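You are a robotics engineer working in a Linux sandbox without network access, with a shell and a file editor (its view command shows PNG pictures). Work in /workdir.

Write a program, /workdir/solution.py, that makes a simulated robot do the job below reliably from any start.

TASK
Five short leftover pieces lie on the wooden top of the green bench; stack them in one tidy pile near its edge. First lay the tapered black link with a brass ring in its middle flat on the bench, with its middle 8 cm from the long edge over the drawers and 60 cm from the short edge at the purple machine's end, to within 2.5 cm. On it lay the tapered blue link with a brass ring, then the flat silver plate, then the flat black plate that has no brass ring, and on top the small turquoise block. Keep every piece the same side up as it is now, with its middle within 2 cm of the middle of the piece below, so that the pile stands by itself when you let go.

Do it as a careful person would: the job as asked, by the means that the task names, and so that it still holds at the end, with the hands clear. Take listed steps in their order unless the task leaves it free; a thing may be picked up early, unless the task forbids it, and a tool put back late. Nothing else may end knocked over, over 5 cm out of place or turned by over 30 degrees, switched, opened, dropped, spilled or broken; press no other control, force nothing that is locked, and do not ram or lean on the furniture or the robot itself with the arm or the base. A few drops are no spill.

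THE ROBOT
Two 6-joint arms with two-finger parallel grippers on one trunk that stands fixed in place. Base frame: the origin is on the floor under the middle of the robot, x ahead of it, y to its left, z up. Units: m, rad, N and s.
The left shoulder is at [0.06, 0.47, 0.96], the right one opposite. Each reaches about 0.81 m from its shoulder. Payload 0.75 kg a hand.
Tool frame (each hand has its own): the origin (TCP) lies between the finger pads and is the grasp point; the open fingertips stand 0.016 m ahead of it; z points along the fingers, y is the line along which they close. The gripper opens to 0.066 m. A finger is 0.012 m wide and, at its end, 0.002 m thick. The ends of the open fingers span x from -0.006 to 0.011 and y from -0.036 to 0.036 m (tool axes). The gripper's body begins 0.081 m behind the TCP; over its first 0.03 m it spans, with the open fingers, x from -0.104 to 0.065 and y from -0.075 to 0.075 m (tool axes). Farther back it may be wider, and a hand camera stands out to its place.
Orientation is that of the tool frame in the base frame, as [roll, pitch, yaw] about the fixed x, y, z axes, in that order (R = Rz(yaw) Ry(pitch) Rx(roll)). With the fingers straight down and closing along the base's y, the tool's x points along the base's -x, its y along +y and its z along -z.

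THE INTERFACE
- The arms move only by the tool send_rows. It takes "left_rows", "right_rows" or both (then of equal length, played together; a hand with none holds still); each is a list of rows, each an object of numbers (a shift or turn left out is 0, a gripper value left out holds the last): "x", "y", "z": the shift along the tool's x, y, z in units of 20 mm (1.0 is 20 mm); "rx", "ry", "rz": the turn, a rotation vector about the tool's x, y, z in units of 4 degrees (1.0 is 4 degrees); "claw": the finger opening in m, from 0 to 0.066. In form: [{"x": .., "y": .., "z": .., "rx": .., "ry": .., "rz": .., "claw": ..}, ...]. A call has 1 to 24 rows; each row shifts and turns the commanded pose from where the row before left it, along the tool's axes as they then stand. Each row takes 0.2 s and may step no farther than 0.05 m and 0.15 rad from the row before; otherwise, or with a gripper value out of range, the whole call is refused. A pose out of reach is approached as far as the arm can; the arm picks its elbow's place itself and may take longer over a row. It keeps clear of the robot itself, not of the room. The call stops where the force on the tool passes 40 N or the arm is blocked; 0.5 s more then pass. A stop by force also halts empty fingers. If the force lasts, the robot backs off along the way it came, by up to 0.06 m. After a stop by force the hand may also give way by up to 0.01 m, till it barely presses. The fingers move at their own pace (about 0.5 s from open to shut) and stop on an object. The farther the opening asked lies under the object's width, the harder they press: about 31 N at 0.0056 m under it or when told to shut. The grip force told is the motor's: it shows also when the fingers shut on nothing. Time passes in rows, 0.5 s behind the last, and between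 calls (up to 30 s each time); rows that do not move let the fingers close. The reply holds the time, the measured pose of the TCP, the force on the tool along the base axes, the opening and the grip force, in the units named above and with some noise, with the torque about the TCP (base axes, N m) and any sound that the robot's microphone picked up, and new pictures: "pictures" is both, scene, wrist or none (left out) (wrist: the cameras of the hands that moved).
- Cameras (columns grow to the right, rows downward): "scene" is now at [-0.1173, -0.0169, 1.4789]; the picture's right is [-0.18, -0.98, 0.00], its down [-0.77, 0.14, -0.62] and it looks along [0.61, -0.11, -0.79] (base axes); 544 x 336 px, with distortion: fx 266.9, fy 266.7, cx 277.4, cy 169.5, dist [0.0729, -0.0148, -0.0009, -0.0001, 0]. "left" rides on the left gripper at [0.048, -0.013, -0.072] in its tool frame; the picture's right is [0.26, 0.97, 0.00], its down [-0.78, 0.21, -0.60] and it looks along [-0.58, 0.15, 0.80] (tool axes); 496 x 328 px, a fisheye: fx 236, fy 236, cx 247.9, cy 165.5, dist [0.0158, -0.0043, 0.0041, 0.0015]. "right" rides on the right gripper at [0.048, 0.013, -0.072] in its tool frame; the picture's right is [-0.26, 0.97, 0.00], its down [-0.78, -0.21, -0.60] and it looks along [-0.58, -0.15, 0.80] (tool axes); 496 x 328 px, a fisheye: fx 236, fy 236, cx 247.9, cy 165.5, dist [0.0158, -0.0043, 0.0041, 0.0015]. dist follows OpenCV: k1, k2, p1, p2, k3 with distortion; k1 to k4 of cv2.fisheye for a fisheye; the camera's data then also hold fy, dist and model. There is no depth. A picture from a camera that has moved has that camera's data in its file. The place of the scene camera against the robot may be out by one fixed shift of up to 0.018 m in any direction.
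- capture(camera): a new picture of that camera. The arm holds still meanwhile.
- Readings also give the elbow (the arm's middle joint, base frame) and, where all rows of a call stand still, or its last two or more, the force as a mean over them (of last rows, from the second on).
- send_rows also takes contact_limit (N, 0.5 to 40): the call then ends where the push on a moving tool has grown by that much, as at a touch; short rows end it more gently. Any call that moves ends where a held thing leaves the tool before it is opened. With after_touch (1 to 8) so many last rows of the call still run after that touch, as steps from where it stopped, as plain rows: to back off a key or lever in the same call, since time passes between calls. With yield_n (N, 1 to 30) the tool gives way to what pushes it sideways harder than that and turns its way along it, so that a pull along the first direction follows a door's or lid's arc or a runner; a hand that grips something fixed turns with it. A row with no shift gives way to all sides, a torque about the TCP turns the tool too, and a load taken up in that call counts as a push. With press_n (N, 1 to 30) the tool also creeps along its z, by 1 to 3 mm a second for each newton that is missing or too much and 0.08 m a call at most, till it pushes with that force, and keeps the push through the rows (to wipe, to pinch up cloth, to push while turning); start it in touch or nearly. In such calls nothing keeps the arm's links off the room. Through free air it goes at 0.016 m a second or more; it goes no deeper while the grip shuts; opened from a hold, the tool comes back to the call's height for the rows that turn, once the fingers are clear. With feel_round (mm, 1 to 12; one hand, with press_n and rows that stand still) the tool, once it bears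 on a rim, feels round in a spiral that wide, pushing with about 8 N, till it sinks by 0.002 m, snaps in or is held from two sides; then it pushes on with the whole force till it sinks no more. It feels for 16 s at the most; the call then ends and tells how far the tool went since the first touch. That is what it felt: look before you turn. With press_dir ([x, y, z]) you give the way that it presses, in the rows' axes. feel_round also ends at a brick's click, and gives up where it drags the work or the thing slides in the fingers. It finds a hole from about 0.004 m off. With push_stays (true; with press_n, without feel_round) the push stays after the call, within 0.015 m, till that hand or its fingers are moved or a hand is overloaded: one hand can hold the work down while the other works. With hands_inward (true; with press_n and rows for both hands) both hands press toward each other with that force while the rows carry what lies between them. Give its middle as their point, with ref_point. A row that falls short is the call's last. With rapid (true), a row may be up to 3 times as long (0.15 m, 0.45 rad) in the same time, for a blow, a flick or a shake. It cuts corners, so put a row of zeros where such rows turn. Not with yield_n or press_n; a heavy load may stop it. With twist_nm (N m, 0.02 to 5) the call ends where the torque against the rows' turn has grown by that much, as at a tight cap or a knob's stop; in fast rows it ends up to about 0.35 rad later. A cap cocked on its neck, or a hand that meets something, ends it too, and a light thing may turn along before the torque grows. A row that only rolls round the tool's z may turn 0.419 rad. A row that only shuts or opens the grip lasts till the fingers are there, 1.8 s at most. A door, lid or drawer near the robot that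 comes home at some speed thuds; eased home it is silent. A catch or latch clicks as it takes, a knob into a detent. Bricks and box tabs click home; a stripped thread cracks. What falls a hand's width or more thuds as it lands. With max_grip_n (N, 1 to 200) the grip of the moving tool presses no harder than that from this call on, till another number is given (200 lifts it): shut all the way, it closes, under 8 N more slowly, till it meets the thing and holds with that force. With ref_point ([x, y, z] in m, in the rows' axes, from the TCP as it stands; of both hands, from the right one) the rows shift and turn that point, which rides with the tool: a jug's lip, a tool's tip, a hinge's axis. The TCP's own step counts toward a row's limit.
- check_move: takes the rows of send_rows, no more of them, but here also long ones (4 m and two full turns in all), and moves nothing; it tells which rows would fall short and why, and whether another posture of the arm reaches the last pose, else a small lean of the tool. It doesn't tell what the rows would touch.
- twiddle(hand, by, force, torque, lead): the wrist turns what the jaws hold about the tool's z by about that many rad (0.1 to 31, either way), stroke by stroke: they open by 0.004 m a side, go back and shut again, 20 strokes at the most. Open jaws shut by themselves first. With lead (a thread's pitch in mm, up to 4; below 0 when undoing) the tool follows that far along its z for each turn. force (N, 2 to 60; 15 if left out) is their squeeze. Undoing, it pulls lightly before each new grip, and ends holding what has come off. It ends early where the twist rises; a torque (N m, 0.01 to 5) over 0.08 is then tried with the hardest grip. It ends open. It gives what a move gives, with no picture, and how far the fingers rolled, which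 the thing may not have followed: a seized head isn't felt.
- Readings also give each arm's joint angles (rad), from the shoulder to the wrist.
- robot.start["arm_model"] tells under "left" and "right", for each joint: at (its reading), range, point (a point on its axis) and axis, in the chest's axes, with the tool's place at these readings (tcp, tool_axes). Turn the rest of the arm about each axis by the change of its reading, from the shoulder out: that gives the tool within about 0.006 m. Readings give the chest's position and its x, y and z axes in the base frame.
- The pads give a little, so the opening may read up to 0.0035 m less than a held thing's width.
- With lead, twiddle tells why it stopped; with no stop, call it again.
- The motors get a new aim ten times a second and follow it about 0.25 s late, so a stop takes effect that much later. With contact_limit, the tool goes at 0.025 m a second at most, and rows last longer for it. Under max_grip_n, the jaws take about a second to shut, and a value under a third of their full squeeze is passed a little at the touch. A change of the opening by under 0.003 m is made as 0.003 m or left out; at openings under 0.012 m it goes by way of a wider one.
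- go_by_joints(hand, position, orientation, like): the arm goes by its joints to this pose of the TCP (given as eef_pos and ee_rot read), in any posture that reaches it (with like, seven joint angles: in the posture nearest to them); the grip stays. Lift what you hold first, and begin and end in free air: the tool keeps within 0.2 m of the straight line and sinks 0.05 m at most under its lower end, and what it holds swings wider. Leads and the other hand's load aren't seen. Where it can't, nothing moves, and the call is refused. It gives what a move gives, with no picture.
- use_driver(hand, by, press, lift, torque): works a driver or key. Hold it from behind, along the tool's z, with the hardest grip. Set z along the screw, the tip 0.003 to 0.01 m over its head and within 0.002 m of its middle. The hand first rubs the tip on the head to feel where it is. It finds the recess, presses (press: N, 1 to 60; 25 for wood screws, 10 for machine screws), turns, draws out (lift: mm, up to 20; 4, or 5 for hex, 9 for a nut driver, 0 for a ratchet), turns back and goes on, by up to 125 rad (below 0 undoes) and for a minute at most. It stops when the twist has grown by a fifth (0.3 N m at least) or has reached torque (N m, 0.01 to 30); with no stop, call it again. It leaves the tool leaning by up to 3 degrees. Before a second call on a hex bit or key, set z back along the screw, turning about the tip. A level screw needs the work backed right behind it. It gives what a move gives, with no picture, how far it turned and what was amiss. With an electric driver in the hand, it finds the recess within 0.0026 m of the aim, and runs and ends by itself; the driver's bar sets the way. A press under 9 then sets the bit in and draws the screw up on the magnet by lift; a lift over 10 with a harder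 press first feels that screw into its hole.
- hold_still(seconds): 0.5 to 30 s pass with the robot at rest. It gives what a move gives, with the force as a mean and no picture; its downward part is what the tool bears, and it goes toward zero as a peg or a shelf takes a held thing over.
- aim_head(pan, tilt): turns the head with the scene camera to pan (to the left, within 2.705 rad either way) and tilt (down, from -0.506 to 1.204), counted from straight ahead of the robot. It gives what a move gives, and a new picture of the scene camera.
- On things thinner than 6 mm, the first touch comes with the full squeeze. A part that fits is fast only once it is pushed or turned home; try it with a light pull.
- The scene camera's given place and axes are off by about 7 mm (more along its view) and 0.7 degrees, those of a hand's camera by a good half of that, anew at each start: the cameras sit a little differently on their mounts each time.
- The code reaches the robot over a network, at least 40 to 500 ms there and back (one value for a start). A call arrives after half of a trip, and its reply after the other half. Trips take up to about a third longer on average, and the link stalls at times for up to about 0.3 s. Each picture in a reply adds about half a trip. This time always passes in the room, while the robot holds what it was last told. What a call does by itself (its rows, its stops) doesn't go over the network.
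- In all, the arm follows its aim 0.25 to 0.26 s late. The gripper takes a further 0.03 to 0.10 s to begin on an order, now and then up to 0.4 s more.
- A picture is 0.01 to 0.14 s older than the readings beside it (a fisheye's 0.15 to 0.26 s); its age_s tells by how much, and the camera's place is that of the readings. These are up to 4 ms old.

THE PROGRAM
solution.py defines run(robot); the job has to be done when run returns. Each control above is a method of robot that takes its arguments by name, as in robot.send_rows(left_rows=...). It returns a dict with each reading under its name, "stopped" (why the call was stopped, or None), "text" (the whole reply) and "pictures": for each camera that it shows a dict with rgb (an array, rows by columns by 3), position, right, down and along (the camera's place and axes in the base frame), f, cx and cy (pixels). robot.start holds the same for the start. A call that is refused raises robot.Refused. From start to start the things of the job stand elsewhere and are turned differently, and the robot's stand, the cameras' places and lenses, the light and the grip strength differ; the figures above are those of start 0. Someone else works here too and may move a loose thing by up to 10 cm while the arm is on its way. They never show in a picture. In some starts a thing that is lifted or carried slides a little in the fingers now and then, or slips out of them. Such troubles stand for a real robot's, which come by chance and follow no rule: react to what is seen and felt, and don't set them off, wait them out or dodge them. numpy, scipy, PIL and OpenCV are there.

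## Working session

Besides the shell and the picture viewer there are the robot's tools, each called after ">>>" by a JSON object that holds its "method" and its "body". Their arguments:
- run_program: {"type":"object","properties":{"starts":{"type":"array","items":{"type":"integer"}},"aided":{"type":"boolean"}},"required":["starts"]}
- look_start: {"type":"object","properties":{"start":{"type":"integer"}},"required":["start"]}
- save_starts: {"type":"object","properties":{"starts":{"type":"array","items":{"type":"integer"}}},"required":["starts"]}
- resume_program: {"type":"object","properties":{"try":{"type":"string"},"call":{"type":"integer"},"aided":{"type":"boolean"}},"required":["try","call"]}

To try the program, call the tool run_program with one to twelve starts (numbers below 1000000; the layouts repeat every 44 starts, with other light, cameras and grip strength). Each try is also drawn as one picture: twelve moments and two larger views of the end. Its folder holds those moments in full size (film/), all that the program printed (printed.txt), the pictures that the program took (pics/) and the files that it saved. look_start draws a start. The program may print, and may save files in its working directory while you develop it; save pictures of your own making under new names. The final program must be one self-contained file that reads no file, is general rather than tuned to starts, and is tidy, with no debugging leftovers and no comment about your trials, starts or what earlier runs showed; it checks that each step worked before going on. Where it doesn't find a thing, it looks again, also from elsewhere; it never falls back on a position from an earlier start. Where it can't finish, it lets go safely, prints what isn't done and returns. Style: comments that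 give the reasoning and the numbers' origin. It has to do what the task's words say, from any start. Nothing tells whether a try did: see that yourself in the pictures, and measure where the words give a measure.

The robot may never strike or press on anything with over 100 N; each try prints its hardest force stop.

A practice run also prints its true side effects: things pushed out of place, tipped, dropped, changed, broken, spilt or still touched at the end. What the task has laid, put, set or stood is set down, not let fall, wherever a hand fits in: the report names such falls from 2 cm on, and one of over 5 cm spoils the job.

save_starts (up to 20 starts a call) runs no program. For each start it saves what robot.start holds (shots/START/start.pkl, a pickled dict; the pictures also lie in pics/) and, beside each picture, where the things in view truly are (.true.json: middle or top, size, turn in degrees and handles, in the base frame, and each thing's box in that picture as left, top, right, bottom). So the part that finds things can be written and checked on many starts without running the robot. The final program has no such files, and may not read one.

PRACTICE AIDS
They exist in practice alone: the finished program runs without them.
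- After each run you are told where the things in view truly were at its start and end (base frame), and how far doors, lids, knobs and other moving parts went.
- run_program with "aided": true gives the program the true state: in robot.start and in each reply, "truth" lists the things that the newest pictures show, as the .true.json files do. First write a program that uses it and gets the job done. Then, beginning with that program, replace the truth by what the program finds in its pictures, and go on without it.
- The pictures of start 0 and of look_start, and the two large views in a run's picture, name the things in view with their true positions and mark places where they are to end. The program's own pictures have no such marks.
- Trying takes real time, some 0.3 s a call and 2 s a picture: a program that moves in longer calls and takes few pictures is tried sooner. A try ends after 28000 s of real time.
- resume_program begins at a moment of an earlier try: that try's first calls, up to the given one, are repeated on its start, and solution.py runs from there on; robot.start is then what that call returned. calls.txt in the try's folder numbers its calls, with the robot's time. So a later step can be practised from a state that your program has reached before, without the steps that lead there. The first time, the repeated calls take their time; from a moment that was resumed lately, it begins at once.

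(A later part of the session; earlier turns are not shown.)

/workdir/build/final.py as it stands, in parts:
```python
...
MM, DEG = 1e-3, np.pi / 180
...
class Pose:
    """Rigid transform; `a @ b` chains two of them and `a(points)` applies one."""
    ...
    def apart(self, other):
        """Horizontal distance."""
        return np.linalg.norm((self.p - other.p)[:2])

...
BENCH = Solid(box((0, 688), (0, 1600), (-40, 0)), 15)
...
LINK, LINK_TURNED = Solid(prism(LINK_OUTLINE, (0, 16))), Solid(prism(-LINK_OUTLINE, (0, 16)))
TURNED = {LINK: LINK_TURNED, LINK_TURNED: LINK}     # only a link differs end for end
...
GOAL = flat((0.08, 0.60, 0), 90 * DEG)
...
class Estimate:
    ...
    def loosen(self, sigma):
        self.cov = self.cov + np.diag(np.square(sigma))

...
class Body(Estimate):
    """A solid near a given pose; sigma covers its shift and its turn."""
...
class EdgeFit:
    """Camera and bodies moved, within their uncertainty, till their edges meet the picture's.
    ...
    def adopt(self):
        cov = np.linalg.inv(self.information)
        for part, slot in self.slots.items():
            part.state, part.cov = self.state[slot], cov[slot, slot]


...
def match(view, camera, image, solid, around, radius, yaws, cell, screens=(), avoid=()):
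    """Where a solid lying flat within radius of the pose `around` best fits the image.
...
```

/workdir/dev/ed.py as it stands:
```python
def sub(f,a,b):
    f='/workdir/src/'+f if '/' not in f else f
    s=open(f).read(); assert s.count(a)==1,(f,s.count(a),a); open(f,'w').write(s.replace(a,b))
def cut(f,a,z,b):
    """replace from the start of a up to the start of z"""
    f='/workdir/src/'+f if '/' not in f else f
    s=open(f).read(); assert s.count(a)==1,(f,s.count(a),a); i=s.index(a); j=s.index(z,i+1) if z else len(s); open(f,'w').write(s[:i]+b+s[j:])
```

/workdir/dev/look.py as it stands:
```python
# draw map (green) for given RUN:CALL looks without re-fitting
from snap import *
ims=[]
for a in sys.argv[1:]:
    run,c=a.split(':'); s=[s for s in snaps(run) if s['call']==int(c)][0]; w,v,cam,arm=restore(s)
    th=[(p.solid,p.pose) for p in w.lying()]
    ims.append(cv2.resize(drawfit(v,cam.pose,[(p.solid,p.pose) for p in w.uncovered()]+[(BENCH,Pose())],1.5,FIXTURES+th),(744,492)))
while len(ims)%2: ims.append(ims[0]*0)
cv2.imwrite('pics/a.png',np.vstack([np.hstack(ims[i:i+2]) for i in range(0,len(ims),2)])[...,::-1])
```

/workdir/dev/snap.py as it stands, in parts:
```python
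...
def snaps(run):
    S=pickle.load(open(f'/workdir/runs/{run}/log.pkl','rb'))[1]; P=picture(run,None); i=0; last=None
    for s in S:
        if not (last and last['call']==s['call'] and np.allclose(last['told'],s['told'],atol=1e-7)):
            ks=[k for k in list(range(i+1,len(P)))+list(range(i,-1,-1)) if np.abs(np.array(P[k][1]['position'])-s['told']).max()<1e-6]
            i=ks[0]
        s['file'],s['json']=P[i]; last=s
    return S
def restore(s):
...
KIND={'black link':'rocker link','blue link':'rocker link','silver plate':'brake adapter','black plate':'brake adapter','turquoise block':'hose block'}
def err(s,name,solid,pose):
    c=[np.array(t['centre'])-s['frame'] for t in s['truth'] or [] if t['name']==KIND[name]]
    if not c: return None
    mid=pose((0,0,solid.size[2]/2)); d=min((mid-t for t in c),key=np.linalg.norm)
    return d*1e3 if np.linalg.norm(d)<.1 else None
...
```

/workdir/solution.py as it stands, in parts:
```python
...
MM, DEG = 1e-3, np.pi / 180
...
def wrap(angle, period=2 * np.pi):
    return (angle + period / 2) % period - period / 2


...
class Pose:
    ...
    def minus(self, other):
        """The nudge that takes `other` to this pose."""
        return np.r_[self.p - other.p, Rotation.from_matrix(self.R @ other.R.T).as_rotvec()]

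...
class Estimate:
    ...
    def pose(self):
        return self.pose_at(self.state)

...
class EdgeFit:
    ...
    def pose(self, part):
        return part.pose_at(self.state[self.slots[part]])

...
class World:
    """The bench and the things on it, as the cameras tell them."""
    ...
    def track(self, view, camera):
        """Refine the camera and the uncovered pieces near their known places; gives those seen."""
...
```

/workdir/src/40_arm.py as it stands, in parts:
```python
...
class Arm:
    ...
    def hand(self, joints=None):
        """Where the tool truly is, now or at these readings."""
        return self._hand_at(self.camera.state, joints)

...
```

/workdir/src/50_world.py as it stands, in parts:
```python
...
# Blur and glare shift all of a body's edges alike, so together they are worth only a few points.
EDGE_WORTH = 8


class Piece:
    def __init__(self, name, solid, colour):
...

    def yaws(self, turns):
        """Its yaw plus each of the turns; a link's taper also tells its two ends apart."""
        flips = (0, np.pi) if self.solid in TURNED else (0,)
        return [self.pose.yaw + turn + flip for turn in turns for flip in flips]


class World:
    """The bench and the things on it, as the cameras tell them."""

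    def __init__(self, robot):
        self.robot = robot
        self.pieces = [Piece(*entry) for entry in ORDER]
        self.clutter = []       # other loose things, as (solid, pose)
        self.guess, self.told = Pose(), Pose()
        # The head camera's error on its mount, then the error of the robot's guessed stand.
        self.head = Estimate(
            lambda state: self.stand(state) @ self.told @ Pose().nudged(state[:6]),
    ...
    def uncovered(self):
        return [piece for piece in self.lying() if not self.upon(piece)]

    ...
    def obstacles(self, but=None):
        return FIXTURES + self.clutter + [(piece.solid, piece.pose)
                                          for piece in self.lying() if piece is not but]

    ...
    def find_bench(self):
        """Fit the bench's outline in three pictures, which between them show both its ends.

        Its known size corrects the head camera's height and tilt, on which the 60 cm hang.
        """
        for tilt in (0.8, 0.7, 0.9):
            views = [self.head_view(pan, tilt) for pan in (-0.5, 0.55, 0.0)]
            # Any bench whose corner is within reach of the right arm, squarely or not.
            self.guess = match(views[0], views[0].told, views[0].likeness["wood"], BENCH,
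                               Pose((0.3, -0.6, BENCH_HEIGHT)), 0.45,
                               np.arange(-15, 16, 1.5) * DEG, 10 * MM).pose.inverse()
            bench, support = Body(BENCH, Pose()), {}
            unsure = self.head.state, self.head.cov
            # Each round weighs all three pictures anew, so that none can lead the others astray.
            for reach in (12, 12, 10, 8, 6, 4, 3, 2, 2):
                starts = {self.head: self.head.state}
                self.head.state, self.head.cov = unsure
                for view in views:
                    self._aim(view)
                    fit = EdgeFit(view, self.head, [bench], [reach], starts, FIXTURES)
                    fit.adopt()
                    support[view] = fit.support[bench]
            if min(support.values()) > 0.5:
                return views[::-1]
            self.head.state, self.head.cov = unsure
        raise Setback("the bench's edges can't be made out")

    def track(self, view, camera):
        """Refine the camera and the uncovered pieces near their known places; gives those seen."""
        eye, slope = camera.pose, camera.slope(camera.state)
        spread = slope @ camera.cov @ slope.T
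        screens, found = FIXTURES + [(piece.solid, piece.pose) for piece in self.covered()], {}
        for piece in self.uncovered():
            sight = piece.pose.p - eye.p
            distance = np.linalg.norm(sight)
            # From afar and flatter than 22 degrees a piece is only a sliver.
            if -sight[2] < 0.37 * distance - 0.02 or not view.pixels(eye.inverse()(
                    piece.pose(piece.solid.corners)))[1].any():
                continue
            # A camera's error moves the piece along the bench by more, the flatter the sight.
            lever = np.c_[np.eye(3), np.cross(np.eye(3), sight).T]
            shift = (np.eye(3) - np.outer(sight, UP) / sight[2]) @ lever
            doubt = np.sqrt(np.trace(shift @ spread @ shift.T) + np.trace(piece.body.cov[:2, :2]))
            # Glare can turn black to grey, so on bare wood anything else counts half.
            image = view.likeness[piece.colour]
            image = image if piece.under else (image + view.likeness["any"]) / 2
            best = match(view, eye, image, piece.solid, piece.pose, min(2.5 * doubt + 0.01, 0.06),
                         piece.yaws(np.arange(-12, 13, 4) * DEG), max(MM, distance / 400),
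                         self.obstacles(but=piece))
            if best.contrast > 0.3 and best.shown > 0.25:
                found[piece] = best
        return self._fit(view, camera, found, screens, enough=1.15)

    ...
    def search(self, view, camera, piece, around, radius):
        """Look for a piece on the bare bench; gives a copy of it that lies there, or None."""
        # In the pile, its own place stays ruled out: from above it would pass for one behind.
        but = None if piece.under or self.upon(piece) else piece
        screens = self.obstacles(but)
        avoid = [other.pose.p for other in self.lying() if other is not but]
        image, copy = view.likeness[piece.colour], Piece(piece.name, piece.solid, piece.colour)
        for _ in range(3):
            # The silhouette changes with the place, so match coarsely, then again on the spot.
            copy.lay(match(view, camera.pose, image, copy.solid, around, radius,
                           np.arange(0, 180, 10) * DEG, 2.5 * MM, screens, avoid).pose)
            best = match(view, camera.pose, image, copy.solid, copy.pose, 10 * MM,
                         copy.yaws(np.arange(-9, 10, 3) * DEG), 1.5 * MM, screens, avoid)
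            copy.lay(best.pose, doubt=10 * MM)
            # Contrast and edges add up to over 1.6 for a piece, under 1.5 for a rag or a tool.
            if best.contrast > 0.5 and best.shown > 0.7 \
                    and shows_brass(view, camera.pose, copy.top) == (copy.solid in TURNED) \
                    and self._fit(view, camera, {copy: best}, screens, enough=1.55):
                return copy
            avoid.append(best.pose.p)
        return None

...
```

```bash
cd /workdir && export PYTHONPATH=$PYTHONPATH:dev && python dev/look.py 017_start104:71 017_start104:74 017_start104:87 017_start104:94; grep -v "settle" runs/017_start102/log.txt | sed -n 22,70p | cut -c1-290
```

```text
 48   load su [100] state [-0.1 0.1 2.3] [-0.4 0.2 -0.1] open 34.8  LOAD[81.5 599.0 0.0] tilt[0.2 0.0] err[-3.5 2.0 0.0] -0.2
 49   grip 56 -> 55.8 hand [81.3 598.2 20.0]
 51 look l hand[81 596 73] moved[0.1 -0.4 -0.0][-0.1 0.2 0.0] strain[0] sc[85/100 84/100 39/26] su[100 99 97 78]  :: blal[82 598 -0] 90 err[-2.7 1.4 -0.0] -0.1 | blul[44 711 -0] 90 err[-2.7 0.9 -0.0] 0.0 | blap[187 858 0] 0 err[-2.8 1.8 0.0] 0.0
 58 head strain [0] sc [91/100 72/100 71/100 91/100 68/100] su [99 99 98 96 100 84] []
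 58 SURVEY blal[83 598 0] 90 err[-2.4 1.1 0.0] -0.1 | blul[44 711 -0] 90 err[-2.7 1.0 -0.0] 0.1 | silp[178 242 0] 89 err[-1.2 -0.7 0.0] -0.6 | blap[187 857 0] 0 err[-2.6 1.3 0.0] 0.2 | turb[257 731 0] 91 err[-2.0 0.5 0.0] 0.8  clutter 1
 58 PICK blue link left lean 0 skew 0 aside 0 q [-0.81 0.47 1.49 -0.05 1.15 -2.39]
 59   grip 56 -> 55.8 hand [-92.0 1241.4 230.5]
 64 look l hand[47 712 99] moved[1.0 -0.5 0.8][-0.1 -0.5 -0.1] strain[1] sc[88/100 82/88] su[100 56 54]  :: blul[44 710 0] 90 err[-3.2 0.4 0.0] -0.1 | turb[255 732 -0] 90 err[-4.4 1.4 -0.0] 0.4
 66 look l hand[44 711 48] moved[0.1 0.1 -0.7][0.0 -0.1 -0.1] strain[1] sc[85/100] su[100 72]  :: blul[43 710 0] 90 err[-3.8 0.0 0.0] -0.2
 69 look l hand[43 710 18] moved[0.2 -0.1 -0.2][0.0 0.0 0.0] strain[0] sc[83/100] su[100 67]  :: blul[43 710 0] 90 err[-4.2 0.1 0.0] -0.3
 71   grip 0 -> 34.9 hand [41.9 711.4 20.3]
 72 PUT skew 0
 73   load su [100] state [-1.1 0.1 1.0] [-0.3 -0.2 -0.2] open 34.8  LOAD[41.6 710.9 29.4] tilt[0.2 0.4] err[-4.3 -0.1 0.4] -0.2 TILT1
 73 look l hand[42 711 51] moved[-0.0 -0.0 0.0][-0.0 -0.0 -0.0] strain[0] sc[50/0] su[65]  LOAD[41.6 710.9 29.4] tilt[0.2 0.4] err[-4.3 -0.1 0.4] -0.2 TILT1 :: 
 75   carried to [138 658 16] 90
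 76   load su [100] state [-1.1 0.1 1.0] [-0.3 -0.2 -0.2] open 34.8  LOAD[136.9 658.7 45.3] tilt[0.3 -0.1] err[-3.1 2.7 0.3] -0.3 TILT1
 76 look l hand[136 658 66] moved[-1.1 -0.9 -0.2][0.1 0.4 0.1] strain[1 1] sc[74/82 35/46 76/11] su[100 100]  LOAD[135.6 657.9 45.1] tilt[0.3 0.3] err[-4.3 1.8 0.1] -0.3 TILT1 :: blap[186 858 0] 0 err[-3.6 2.0 0.0] 0.2
 76 look l hand[136 659 67] moved[-1.2 0.3 0.8][0.1 0.1 0.1] strain[0 0] sc[74/82 25/100 76/11] su[100]  LOAD[135.6 659.0 46.1] tilt[0.3 0.0] err[-4.4 3.0 1.1] -0.3 TILT1 :: 
 78   carried to [28 628 16] 90
 79   load su [100] state [-1.1 0.1 1.0] [-0.4 -0.2 -0.2] open 34.8  LOAD[28.5 627.8 46.6] tilt[-0.1 -0.3] err[-4.5 -0.2 1.6] -0.2
 79 look l hand[31 628 71] moved[2.9 0.1 3.5][-0.6 -0.1 0.7] strain[0 1 0] sc[71/71 84/48] su[45]  LOAD[31.5 627.6 50.2] tilt[-0.8 -0.4] err[-1.6 -0.3 5.2] 0.5 :: 
 79 look l hand[30 630 67] moved[1.9 1.6 -0.8][0.1 0.1 0.5] strain[0 1 0] sc[71/71 84/48] su[40]  LOAD[30.4 629.4 45.8] tilt[-0.0 -0.2] err[-2.6 1.4 0.8] 0.3 :: 
 81   carried to [28 568 16] 90
 82   load su [100] state [-1.1 0.1 1.0] [-0.4 -0.2 -0.2] open 34.8  LOAD[27.5 568.8 44.1] tilt[0.3 0.2] err[-1.5 1.8 -0.9] 0.0 TILT1
 82 look l hand[27 566 66] moved[-0.8 -2.8 0.8][-0.4 0.0 0.0] strain[2 0] sc[61/60] su[50]  LOAD[26.7 565.9 44.9] tilt[-0.1 0.2] err[-2.3 -1.1 -0.1] 0.1 TILT1 :: 
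 82 look l hand[26 569 66] moved[-1.1 -0.4 0.2][-0.0 0.0 -0.1] strain[1 0] sc[61/60] su[34]  LOAD[26.4 568.5 44.3] tilt[0.3 0.2] err[-2.6 1.4 -0.7] -0.0 TILT1 :: 
 82 SETBACK in put the black link doesn't show on the pile
 82 PUT skew 0
 83   load su [100] state [-1.1 0.1 1.0] [-0.4 -0.2 -0.2] open 34.8  LOAD[26.4 568.0 44.5] tilt[0.1 0.2] err[-2.6 1.0 -0.5] -0.1 TILT1
 83 look l hand[26 568 66] moved[0.0 0.0 -0.0][0.0 0.0 0.0] strain[1 0] sc[61/60] su[34]  LOAD[26.4 568.1 44.5] tilt[0.1 0.2] err[-2.6 1.0 -0.5] -0.1 TILT1 :: 
 85   carried to [160 700 0] 90
 86   load su [100] state [-1.1 0.1 1.0] [-0.4 -0.2 -0.2] open 34.8  LOAD[158.9 698.6 31.2] tilt[-0.2 -0.1] err[-4.1 5.6 0.2] -0.0 TILT1
 86 look l hand[160 697 52] moved[1.1 -1.7 -0.4][-0.6 0.4 0.2] strain[0] sc[75/64 35/80 82/45] su[100 100 65 60]  LOAD[159.9 696.7 30.8] tilt[-0.9 0.3] err[-3.1 3.8 -0.2] 0.2 TILT1 :: blal[82 600 0] 90 err[-2.8 2.7 0.0] 0.1 | blap[186 858 0] 1 err[-4.4 2.3 0.0] 0.6 | turb[256 731 -0] 91 er
 91   touch miss [0.3 -0.2 -0.5] F [-4.0, 4.5, 3.8]
 92   load su [100] state [-1.0 0.2 0.7] [-0.8 0.3 -0.1] open 34.8  LOAD[160.4 699.8 -0.3] tilt[-0.4 0.1] err[-3.6 3.8 -0.3] 0.9
 93   grip 56 -> 55.8 hand [160.1 700.1 20.5]
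 95 look l hand[160 699 76] moved[-0.8 -0.5 0.1][0.1 -0.2 -0.1] strain[1] sc[75/63 87/100 48/98 90/60] su[43 100 100 65 100]  :: blal[85 601 0] 89 err[-0.3 3.6 0.0] 178.9 | blul[160 699 0] 90 err[-4.1 3.1 0.0] 0.6 | blap[185 858 0] 1 err[-4.7 2.2 0.0] 0.8 | turb[255 730 -0] 90 err[-3.6 -0.
101 head strain [0] sc [91/100 70/100 71/100 90/100 67/100] su [97 96 99 93 100 85] []
101 SURVEY blal[84 600 -0] 89 err[-1.3 3.0 -0.0] -1.3 | blul[161 699 0] 90 err[-3.4 2.7 0.0] 0.5 | silp[178 242 0] 89 err[-1.2 -0.6 0.0] -0.8 | blap[186 858 0] 1 err[-4.3 1.8 0.0] 0.8 | turb[256 731 -0] 90 err[-2.9 -0.2 -0.0] 0.3  clutter 1
101 PICK blue link left lean -0 skew 0 aside 0 q [-0.66 0.79 0.97 -0.04 1.36 -2.23]
102   grip 56 -> 55.8 hand [-90.8 1244.7 236.7]
108 look l hand[159 699 102] moved[0.1 0.0 0.0][0.0 -0.1 -0.1] strain[0] sc[73/61 86/100 70/98 91/72] su[51 100 100 75 100]  :: blal[85 600 -0] 86 err[0.1 2.8 -0.0] 176.2 | blul[160 699 0] 90 err[-3.7 2.9 0.0] 0.6 | blap[186 858 0] 1 err[-4.2 2.2 0.0] 0.8 | turb[256 730 -0] 90 err[-3.3 -0.
110 look l hand[160 701 48] moved[0.9 0.4 0.2][0.1 0.2 0.1] strain[1 1] sc[77/59 32/100 32/97 84/44] su[100 100 61 90]  :: blal[82 600 -0] 90 err[-3.0 3.0 -0.0] -0.3 | blap[186 858 -0] 1 err[-4.3 2.5 -0.0] 0.8 | turb[256 730 -0] 90 err[-3.2 -1.1 -0.0] 0.1
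110 FALLEN blue link sure sc 83/100 80/100 66/100 57/100 46/100 42/91 32/88 40/29 tilt [0.0 0.0] blul[140 760 0] 90 err[-4.5 2.7 -0.0] -0.1
110 SETBACK in pick the blue link isn't where it was
111   grip 56 -> 55.8 hand [159.0 700.5 47.8]
119 head strain [0] sc [91/100 69/100 71/100 90/100 67/100] su [98 97 99 94 100 84] []
119 SURVEY blal[82 599 -0] 90 err[-2.7 2.5 -0.0] -0.4 | blul[141 759 0] 90 err[-2.8 1.8 0.0] -0.3 | silp[178 242 0] 89 err[-1.3 -0.5 0.0] -0.9 | blap[186 858 0] 1 err[-3.9 2.0 0.0] 0.7 | turb[256 730 0] 90 err[-2.7 -0.5 0.0] 0.1  clutter 1
119 PICK blue link left lean 0 skew 0 aside 0 q [-0.58 0.61 1.27 -0.04 1.24 -2.16]
```

View /workdir/pics/a.png

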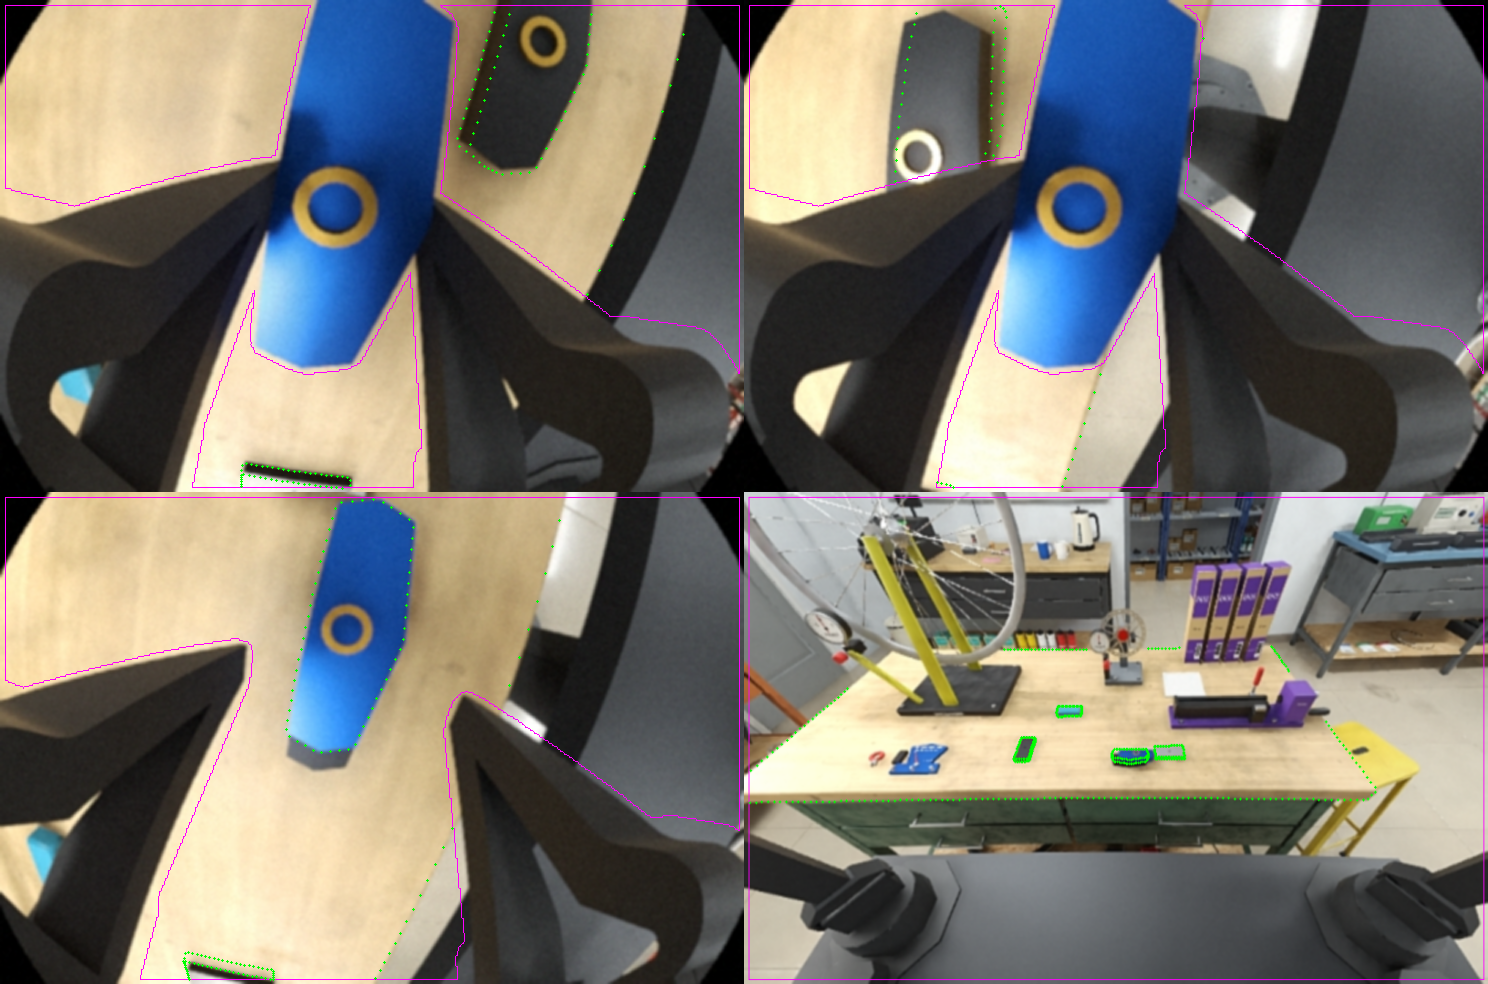

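```bash
cd /workdir && export PYTHONPATH=$PYTHONPATH:dev && cat dev/dbg.py; ls dev; cat > /tmp/b.py <<'E'
from snap import *
import solution as S
def dbg(run,c,k=0):
    s=[s for s in snaps(run) if s['call']==c][k]; w,v,cam,arm=restore(s); p0=cam.pose
    f=S.World._fit
    def g(view,camera,found,screens,enough):
        for p,m in found.items(): print('  match',p.name,(m.pose.p-p.pose.p)*1e3,'turn %.0f'%(wrap(m.pose.yaw-p.pose.yaw)/DEG),'%.2f %.2f'%(m.contrast,m.shown))
        return f(view,camera,found,screens,enough)
    w._fit=g
    seen=w.track(v,cam); print(run,c,[p.name for p in seen],cam.pose.minus(p0)*[1e3,1e3,1e3,57,57,57])
for a in sys.argv[1:]:
    r,c=a.split(':'); dbg(r,int(c))
E
python /tmp/b.py 017_start104:71 017_start104:74 017_start104:94 017_start102:76 017_start102:79 017_start102:82 017_start102:95
```

```text
import sys; sys.path.insert(0,'/workdir/build'); import final as S; from final import *
def drawfit(view,cam,things,z=2,screens=()):
    im=cv2.resize(np.clip(view.rgb,0,255).astype(np.uint8),None,fx=z,fy=z,interpolation=cv2.INTER_CUBIC)
    fr=cv2.resize(view.free,None,fx=z,fy=z,interpolation=cv2.INTER_NEAREST)
    for c in cv2.findContours(fr,cv2.RETR_LIST,cv2.CHAIN_APPROX_NONE)[0]: cv2.polylines(im,[c],True,(255,0,255),1)
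    for solid,pose in things:
        for u in contour(view,cam,solid,pose,screens)[1]: cv2.circle(im,tuple(((u+.5)*z-.5).round().astype(int)),1,(0,255,0),-1)
    return im
a1.py
a10.py
a11.py
a12.py
a13.py
a2.py
a3.py
a4.py
a5.py
a6.py
a7.py
a7.txt
a8.py
a9.py
a_drift.py
a_lag.py
a_lag2.py
boxes.txt
brief.sh
calls.py
dbg.py
drops.py
ed.py
exp2.py
exp3.py
exp4.py
explib.py
geo.py
geo0.py
gt.pkl
harness.py
like.py
look.py
sends.py
show.py
snap.py
src_013
src_016
t_a.py
t_b.py
t_c.py
t_d.py
t_e.py
t_f.py
t_fall.py
t_foot.py
t_g.py
t_h.py
t_map.py
t_over.py
t_pile.py
t_plan.py
t_search.py
t_seq.py
t_track.py
t_transit.py
t_vis.py
truth.py
unused.py
vis0.py
zoom.py
  match black link [3. 7. 0.] turn 172 0.76 0.81
  match black plate [ -2. -20.   0.] turn 0 0.60 0.73Traceback (most recent call last):
  File "/tmp/b.py", line 12, in <module>
    r,c=a.split(':'); dbg(r,int(c))
                      ~~~^^^^^^^^^^
  File "/tmp/b.py", line 10, in dbg
    seen=w.track(v,cam); print(run,c,[p.name for p in seen],cam.pose.minus(p0)*[1e3,1e3,1e3,57,57,57])
  File "/workdir/build/final.py", line 888, in track
    return self._fit(view, camera, found, screens, enough=1.15)
           ~~~~~~~~~^^^^^^^^^^^^^^^^^^^^^^^^^^^^^^^^^^^^^^^^^^^
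  File "/tmp/b.py", line 8, in g
    return f(view,camera,found,screens,enough)
  File "/workdir/solution.py", line 901, in _fit
    solid = TURNED[piece.solid] if abs(turn) > np.pi / 2 else piece.solid
            ~~~~~~^^^^^^^^^^^^^
KeyError: <final.Solid object at 0x7f9f62072410>
```

```bash
cd /workdir && export PYTHONPATH=$PYTHONPATH:dev && sed -i '/import solution as S/d' /tmp/b.py && cp /tmp/b.py dev/t_one.py && python dev/t_one.py 017_start104:71 017_start104:74 017_start104:94 017_start102:76 017_start102:79 017_start102:82 017_start102:95; cat dev/t_track.py dev/t_seq.py
```

```text
  match black link [3. 7. 0.] turn 172 0.76 0.81
  match black plate [ -2. -20.   0.] turn 0 0.60 0.73
017_start104 71 ['black plate'] [ 0.   0.2  1.4 -0.  -0.2 -0.2]
  match black link [  3. -10.   0.] turn 0 0.75 0.67
017_start104 74 ['black link'] [ 0.2  6.9 -4.2  0.4  1.   0.1]
  match blue link [ -3.7 -16.7   0. ] turn 0 0.89 1.00
  match silver plate [2. 0. 0.] turn 0 0.80 1.00
  match black plate [-2.1 -2.1  0. ] turn 0 0.88 1.00
  match turquoise block [-2.3  0.   0. ] turn 4 0.68 1.00
017_start104 94 ['blue link', 'turquoise block', 'black plate', 'silver plate'] [-0.1  0.1  0.1 -0.  -0.   0. ]
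  match black link [3. 7. 0.] turn 172 0.74 0.82
  match black plate [ -6. -11.   0.] turn 8 0.35 0.46
017_start102 76 ['black plate'] [-0.6 -0.9 -0.2  0.1  0.4  0. ]
  match black link [-1.  0.  0.] turn 168 0.71 0.71
  match turquoise block [-12. -21.   0.] turn -12 0.84 0.49
017_start102 79 ['turquoise block'] [ 2.  -2.9  7.4 -0.9 -0.9  0.7]
  match black link [  1. -12.   0.] turn 0 0.61 0.60
017_start102 82 [] [-0.8 -2.4  1.3 -0.4  0.   0. ]
  match black link [ 4. 17.  0.] turn 168 0.75 0.63
  match blue link [0. 0. 0.] turn 0 0.87 1.00
  match black plate [  0. -10.   0.] turn 8 0.48 0.98
  match turquoise block [ 0. -4.  0.] turn 0 0.90 0.60
017_start102 95 ['turquoise block', 'black link', 'blue link', 'black plate'] [-1.3 -0.6  0.2  0.1 -0.2 -0.1]
# contrast/shown of tracked pieces in all snapshots; lists well-shown pieces that weren't accepted
from snap import *
import final
m0=final.match; SC=[]
def m(*a,**k):
    r=m0(*a,**k); SC.append((a[4],r,np.linalg.norm(a[1].p-r.pose.p))); return r
final.match=m
for a in sys.argv[1:]:
    run,upto=a.split(':'); done=set(); rows=[]
    for s in snaps(run):
        if s['call']>int(upto) or s['call'] in done: continue
        done.add(s['call']); w,v,cam,arm=restore(s); SC.clear(); P={id(p.pose):p for p in w.lying()}
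        old={p:p.pose for p in w.uncovered()}; errs={p:err(s,p.name,p.solid,p.pose) for p in old}; seen=w.track(v,cam)
        for around,r,d in SC:
            p=min(old,key=lambda p:old[p].apart(around)); there=errs[p] is not None and np.linalg.norm(errs[p])<15
            if there and p not in seen and r.shown>.3 and (d<.3 or not arm): print(' miss',run,s['call'],p.name,'head'*(not arm),'%.2f %.2f d%.2f'%(r.contrast,r.shown,d))
            if p in seen:
                e=err(s,p.name,p.solid,p.pose); rows.append(r.contrast)
                if e is not None and np.linalg.norm(e)>8: print(' off',run,s['call'],p.name,'%.2f %.2f d%.2f'%(r.contrast,r.shown,d),e)
    print(run,len(rows),np.percentile(rows,[0,5,25,50])*100,flush=True)
from snap import *
import final
def seq(run,verbose=False,upto=10**6):
    keep={}; out=[]
    for s in snaps(run):
        if not s['arm'] or s['call']>upto: continue
        w,v,cam,arm=restore(s)
        if arm.side in keep:
            cam.state,cam.cov,q=keep[arm.side]; arm.camera.loosen((np.linalg.norm(arm.joints-q)+.15)*final.ARM_DRIFT)
        S=[]; f=EdgeFit.__init__
        def g(self,*a,**k): f(self,*a,**k); S.append(self.camera_strain)
        EdgeFit.__init__=g; seen=w.track(v,cam); EdgeFit.__init__=f
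        keep[arm.side]=cam.state,cam.cov,arm.joints
        e=rel=None
        if arm.load:
            e=err(s,arm.name,arm.load.solid,arm.hand()@arm.load.pose)
            for p in seen:
                if p.pose.apart(GOAL)<.02 and e is not None and err(s,p.name,p.solid,p.pose) is not None: rel=e-err(s,p.name,p.solid,p.pose)
        out.append((s['call'],e,rel,S[1],len(seen)))
        if verbose: print(run,out[-1],[p.name for p in seen])
    return out
if __name__=='__main__':
    final.EDGE_WORTH=float(sys.argv[1]); final.ARM_DRIFT=final.ARM_DRIFT*float(sys.argv[2]); O=[]
    for a in sys.argv[3:]:
        r,u=a.split(':'); O+=seq(r,False,int(u))
    E=np.array([o[1] for o in O if o[1] is not None]); R=np.array([o[2] for o in O if o[2] is not None]); S=np.array([o[3] for o in O])
    print(sys.argv[1:3],len(E),'load rms',np.sqrt((E**2).mean(0)),'max',np.abs(E).max(0),'rel rms',np.sqrt((R**2).mean(0)),'max',np.abs(R).max(0),'strain',np.percentile(S,[50,90,100]),'seen',sum(o[4] for o in O))
```

```bash
cd /workdir && export PYTHONPATH=$PYTHONPATH:dev && rm -rf dev/src_017 && cp -r src dev/src_017 && mkdir -p dev/old && cp build/final.py dev/old/final.py && cat > /tmp/e.py <<'E'
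from ed import *
W,A,P,J,G='50_world.py','40_arm.py','60_plan.py','70_job.py','10_geometry.py'
cut(W,'''    def yaws(self, turns):''','''

class World:''','''    def yaws(self):
        """Its yaw, and for a link, whose taper tells its two ends apart, the opposite one."""
        return self.pose.yaw + np.array((0, np.pi) if self.solid in TURNED else (0,))

    def trial(self, pose, doubt):
        """A copy of its Body with so much more doubt, and the copy's state at a pose nearby."""
        turn = wrap(pose.yaw - self.pose.yaw)
        body = Body(TURNED[self.solid] if abs(turn) > np.pi / 2 else self.solid, self.pose)
        body.cov = self.body.cov
        body.loosen([doubt] * 2 + [1e-6] * 3 + [doubt / 0.05])
        return body, np.r_[pose.p - self.pose.p, 0, 0, wrap(turn, np.pi)]
''')
cut(W,'''            best = match(view, eye, image, piece.solid, piece.pose, min(2.5''','''        fit.adopt()
        for piece, body in bodies.items():''','''            guesses = [match(view, eye, image, piece.solid, piece.pose, min(2.5 * doubt + 0.01, 0.06),
                             yaw + np.arange(-12, 13, 4) * DEG, max(MM, distance / 400),
                             self.obstacles(but=piece)) for yaw in piece.yaws()]
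            if guesses := [each for each in guesses if each.contrast > 0.3 and each.shown > 0.25]:
                guesses.append(guesses[0]._replace(pose=piece.pose))
                found[piece] = self._sight(view, camera, piece, guesses, enough=1.15)
        return self._fit(view, camera, found, screens)

    def _sight(self, view, camera, piece, guesses, enough):
        """The guess that the edges bear out best, were the piece free to have moved by 1 cm.

        Colour alone can take a part of a link for its other end.  Gives that guess's pose, how far
        the piece may be off the map, and the share of its edges that a fit must meet: nearly as
        many as here, 40 % at least, and so many that share and contrast add up to `enough`.
        """
        sights = []
        for pose, contrast, _ in guesses:
            body, start = piece.trial(pose, 10 * MM)
            fit = EdgeFit(view, camera, [body], (5, 4, 3, 2, 1.5), {body: start},
                          self.obstacles(but=piece))
            # The head camera stands firm, so there a clear shift is the piece's and not its own.
            moved = camera is self.head and fit.pose(body).apart(piece.pose) > 6 * MM
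            # On a par, a link keeps its way round.
            sights.append((fit.merit - 2 * (body.solid is not piece.solid), pose,
                           (10 if moved else 1.5) * MM,
                           max(fit.support[body] - 0.2, 0.4, enough - contrast)))
        return Sight(*max(sights, key=lambda sight: sight[0])[1:])

    @staticmethod
    def _fit(view, camera, found, screens):
        """Fit the sighted pieces and the bench together; gives the pieces that are borne out."""
        while True:
            bodies, starts = {}, {}
            for piece, sight in found.items():
                bodies[piece], start = piece.trial(sight.pose, sight.doubt)
                starts[bodies[piece]] = start
            # The pieces first pull the camera near enough for the bench's edge to be found.
            rough = EdgeFit(view, camera, list(bodies.values()), (5, 4, 3), starts, screens)
            starts = {part: rough.state[slot] for part, slot in rough.slots.items()}
            fit = EdgeFit(view, camera, [*bodies.values(), Body(BENCH, Pose())], (8, 5, 3, 2, 1.5),
                          starts, screens, EDGE_WORTH)
            proof = {piece: fit.support[body] - found[piece].need for piece, body in bodies.items()}
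            # A fit that needs the camera 6 sigma from its place has taken one edge for another.
            if fit.camera_strain < 36 and min(proof.values(), default=1) > 0:
                break
            if not found:
                return set()
            del found[min(proof, key=proof.get)]
''')
sub(W,'''EDGE_WORTH = 8
''','''EDGE_WORTH = 8

Sight = namedtuple("Sight", "pose doubt need")
''')
sub(W,'''                         copy.yaws(np.arange(-9, 10, 3) * DEG), 1.5 * MM, screens, avoid)''','''                         np.add.outer(copy.yaws(), np.arange(-9, 10, 3) * DEG).flat, 1.5 * MM,
                         screens, avoid)''')
sub(W,'''self._fit(view, camera, {copy: best}, screens, enough=1.55):''','''self._fit(view, camera, {copy: Sight(best.pose, 0, 1.55 - best.contrast)}, screens):''')
E
python /tmp/e.py && ./build.sh dev && cat > dev/t_cmp.py <<'E'
# replay track on recorded looks; usage: t_cmp.py old|new out.pkl RUN...
import sys,os,time
if sys.argv[1]=='old':
    import importlib.util as u
    sp=u.spec_from_file_location('final','/workdir/dev/old/final.py'); m=u.module_from_spec(sp); sys.modules['final']=m; sp.loader.exec_module(m)
from snap import *
import final
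cv2.setNumThreads(1)
LAST={}; f0=EdgeFit.adopt
def ad(self): LAST['fit']=self; f0(self)
EdgeFit.adopt=ad
def yerr(s,p):
    c=[t for t in s['truth'] or [] if t['name']==KIND[p.name]]
    if not c: return None
    t=min(c,key=lambda t:np.linalg.norm(np.array(t['centre'])-s['frame']-p.pose((0,0,p.solid.size[2]/2))))
    return wrap(p.pose.yaw+np.pi*(p.solid is LINK_TURNED)-t['yaw']*DEG,2*np.pi if p.solid in TURNED else np.pi)/DEG
O={}
for run in sys.argv[3:]:
    t0=time.process_time(); done=set()
    for s in snaps(run):
        if s['call'] in done or 'fallen' in s or not any(s['pieces']): continue
        done.add(s['call']); w,v,cam,arm=restore(s); p0=cam.pose
        pre={p.name:(err(s,p.name,p.solid,p.pose),np.linalg.norm(p.pose.p-p0.p),bool(p.under) or p.pose.apart(GOAL)<.02) for p in w.uncovered()}
        LAST.clear(); seen=w.track(v,cam)
        O[run,s['call']]=dict(arm=bool(arm),pre=pre,cam=cam.pose.minus(p0),
            seen={p.name:(err(s,p.name,p.solid,p.pose),yerr(s,p),LAST['fit'].support[p.body]) for p in seen},
            load=err(s,arm.name,arm.load.solid,arm.hand()@arm.load.pose) if arm and arm.load else None)
    print(run,len(done),'%.0f s'%(time.process_time()-t0),flush=True)
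pickle.dump(O,open(sys.argv[2],'wb'))
E
R=$(ls runs | grep '^017'); export OMP_NUM_THREADS=1 OPENBLAS_NUM_THREADS=1; (python dev/t_cmp.py old /tmp/old17.pkl $R > /tmp/o.txt 2>&1 &) ; python dev/t_cmp.py new /tmp/new17.pkl $R; cat /tmp/o.txt
```

```text
017_start102 53 20 s
017_start104 39 14 s
017_start134 39 13 s
017_start136 43 15 s
017_start137 53 19 s
017_start138 42 14 s
017_start139 38 16 s
017_start142 35 10 s
017_start147 44 14 s
017_start149 54 19 s
017_start89 39 9 s
017_start97 41 16 s
017_start102 53 14 s
017_start104 39 10 s
017_start134 39 9 s
017_start136 43 11 s
017_start137 53 14 s
017_start138 42 11 s
017_start139 38 12 s
017_start142 35 8 s
017_start147 44 10 s
017_start149 54 13 s
017_start89 39 6 s
017_start97 41 10 s
```

```bash
cd /workdir && cat > dev/t_diff.py <<'E'
import pickle,sys,numpy as np
np.set_printoptions(precision=1,suppress=True,linewidth=200)
A,B=[pickle.load(open(f,'rb')) for f in sys.argv[1:3]]
def stats(O):
    near=miss=flip=0; E=[]; H=[]; L=[]; R=[]; false=0
    for k,o in O.items():
        for n,(e,d,pile) in o['pre'].items():
            there=e is not None and np.linalg.norm(e)<9
            if there and (d<.17 or not o['arm']): near+=1; miss+=n not in o['seen']
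            if n in o['seen']:
                e2,y,su=o['seen'][n]
                if e2 is not None:
                    (E if o['arm'] else H).append(e2[:2]); flip+=abs(y)>90; false+=np.linalg.norm(e2[:2])>12
                    if pile and o['load'] is not None and d<.2: R.append((o['load']-e2)[:2])
        if o['load'] is not None: L.append(o['load'])
    f=lambda X:'rms %s max %s n %d'%(np.sqrt((np.array(X)**2).mean(0)),np.abs(X).max(0),len(X))
    print('near',near,'missed',miss,'flips',flip,'off>12',false,'\n hand',f(E),'\n head',f(H),'\n load',f(L),'\n rel',f(R))
stats(A); stats(B)
if len(sys.argv)>3:
  for k in A:
    a,b=A[k],B[k]
    for n,(e,d,pile) in a['pre'].items():
        x,y=a['seen'].get(n),b['seen'].get(n)
        ch=(x is None)!=(y is None) or (x and x[0] is not None and y[0] is not None and (np.linalg.norm(x[0]-y[0])>3 or abs(abs(x[1])-abs(y[1]))>90))
        if ch and (d<.2 or not a['arm']):
            g=lambda x:'-' if x is None else '%s %.0f su%.0f'%(x[0],x[1] or 0,x[2]*100)
            print(k[0][4:],k[1],'' if a['arm'] else 'HEAD',n,'d%.2f'%d,'pile'*pile,'pre',e,'|',g(x),'|',g(y))
E
python dev/t_diff.py /tmp/old17.pkl /tmp/new17.pkl v
```

```text
near 608 missed 56 flips 4 off>12 1 
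 hand rms [2.4 1.6] max [10.4 11.5] n 586 
 head rms [1.8 1.7] max [ 5.5 16.2] n 303 
 load rms [3.1 2.3 2.3] max [10.8 16.9 16.9] n 130 
 rel rms [0.9 2.8] max [ 2.3 17.9] n 51
near 608 missed 50 flips 3 off>12 3 
 hand rms [2.4 1.6] max [10.3 15.4] n 597 
 head rms [2.1 1.4] max [15.6 14.9] n 302 
 load rms [3.2 2.3 2.3] max [10.8 16.9 16.9] n 130 
 rel rms [0.8 2.6] max [ 2.4 17.8] n 55Traceback (most recent call last):
  File "/workdir/dev/t_diff.py", line 27, in <module>
    print(k[0][4:],k[1],'' if a['arm'] else 'HEAD',n,'d%.2f'%d,'pile'*pile,'pre',e,'|',g(x),'|',g(y))
                                                               ~~~~~~^~~~~
TypeError: can't multiply sequence by non-int of type 'numpy.bool'
```

```bash
cd /workdir && sed -i "s/'pile'\*pile/'pile'*bool(pile)/" dev/t_diff.py && python dev/t_diff.py /tmp/old17.pkl /tmp/new17.pkl v | tail -n +11
```

```text
start102 76  black link d0.16 pile pre [-2.4  1.1  0. ] | - | [-3.5  1.4  0. ] -0 su78
start102 79  black link d0.15 pile pre [-2.4  1.1  0. ] | - | [-3.7  0.7  0. ] -1 su100
start102 82  black link d0.17 pile pre [-2.4  1.1  0. ] | - | [-2.3  1.  -0. ] 0 su100
start102 83  black link d0.17 pile pre [-2.4  1.1  0. ] | - | [-2.3  1.1 -0. ] 0 su100
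start102 95  black link d0.19 pile pre [-2.8  2.7  0. ] | [-0.3  3.6  0. ] 179 su43 | [-3.   2.6  0. ] 0 su100
start102 110  black link d0.16 pile pre [ 0.1  2.8 -0. ] | [-3.  3. -0.] -0 su100 | [-1.4  2.7 -0. ] 173 su67
start102 130  turquoise block d0.14  pre [-3.   0.9  0. ] | [-7.3  0.5 -0. ] 0 su70 | [-3.2  0.9  0. ] -0 su85
start104 71  black link d0.15 pile pre [-2.1  0.1  0. ] | - | [-2.4 -0.9  0. ] 0 su88
start104 94 HEAD blue link d0.74 pile pre [-2.4 -1.8 16. ] | [-1.5 16.2 -0. ] -0 su77 | -
start104 100  silver plate d0.19  pre [-1.7 -0.3  0. ] | [0.6 2.8 0. ] 0 su50 | -
start104 110 HEAD blue link d0.74 pile pre [-2.6 11.5 -0. ] | [-2.2 11.5 -0. ] -0 su65 | [-9.2 14.9 -0. ] 8 su76
start104 110 HEAD silver plate d0.77  pre [-1.5  5.4 18.3] | [-5.3  4.1 15.7] 0 su58 | [-15.6   3.8  16.7] 0 su96
start104 145 HEAD silver plate d0.73 pile pre [-1.7 10.3 -0. ] | [-2.7  5.8 -0. ] -0 su74 | [-2.8  1.7 -0. ] -1 su77
start104 181 HEAD black plate d0.72 pile pre [-2.6  7.4 -0.2] | [-1.7  6.3 -0.1] 1 su68 | [ 0.4 -0.  -0.2] 1 su94
start104 205  black plate d0.16 pile pre [-1.7  6.3 -0.1] | [-2.8  7.4  0. ] 1 su56 | -
start136 33  black link d0.10  pre [ 0.1 -0.1 -0. ] | - | [ 0.3 -0.3 -0. ] 0 su89
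start138 100  turquoise block d0.18  pre [-2.   1.6 -0. ] | [-2.6  0.2  0. ] 0 su68 | -
start138 135  blue link d0.17 pile pre [-5.5  0.8  0.1] | - | [-2.1 -0.2 -0.2] -0 su100
start138 196  black plate d0.19 pile pre [-3.1  0.9  0.1] | - | [-2.9  0.4  0.1] 0 su92
start139 178  black plate d0.17 pile pre [-2.5 -0.7  0.1] | - | [ 0.5 -0.4 -0.1] -0 su88
start142 108  blue link d0.18 pile pre [-2.9 -0.3  0. ] | [-0.1 -1.3 -0.1] 0 su70 | -
start147 54  blue link d0.18  pre [-0.2 -1.9 -0. ] | [ 0.8 -0.9 -0. ] -0 su72 | -
start147 56  blue link d0.14  pre [ 0.8 -0.9 -0. ] | [ 0.7 -2.  -0. ] -0 su50 | -
start149 25  black link d0.12  pre [ 0.2 -0.5 -0. ] | - | [ 0.1 -0.3  0. ] -0 su95
start97 22  black link d0.18  pre [-1.  -0.6  0. ] | [-2.2 -2.1  0. ] 1 su100 | [-2.   1.2  0. ] -1 su100
start97 105  silver plate d0.16  pre [-6.8 -6.7 -0. ] | [-2.1 -4.   0. ] -0 su83 | [-2.1 -8.1  0. ] -0 su73
```

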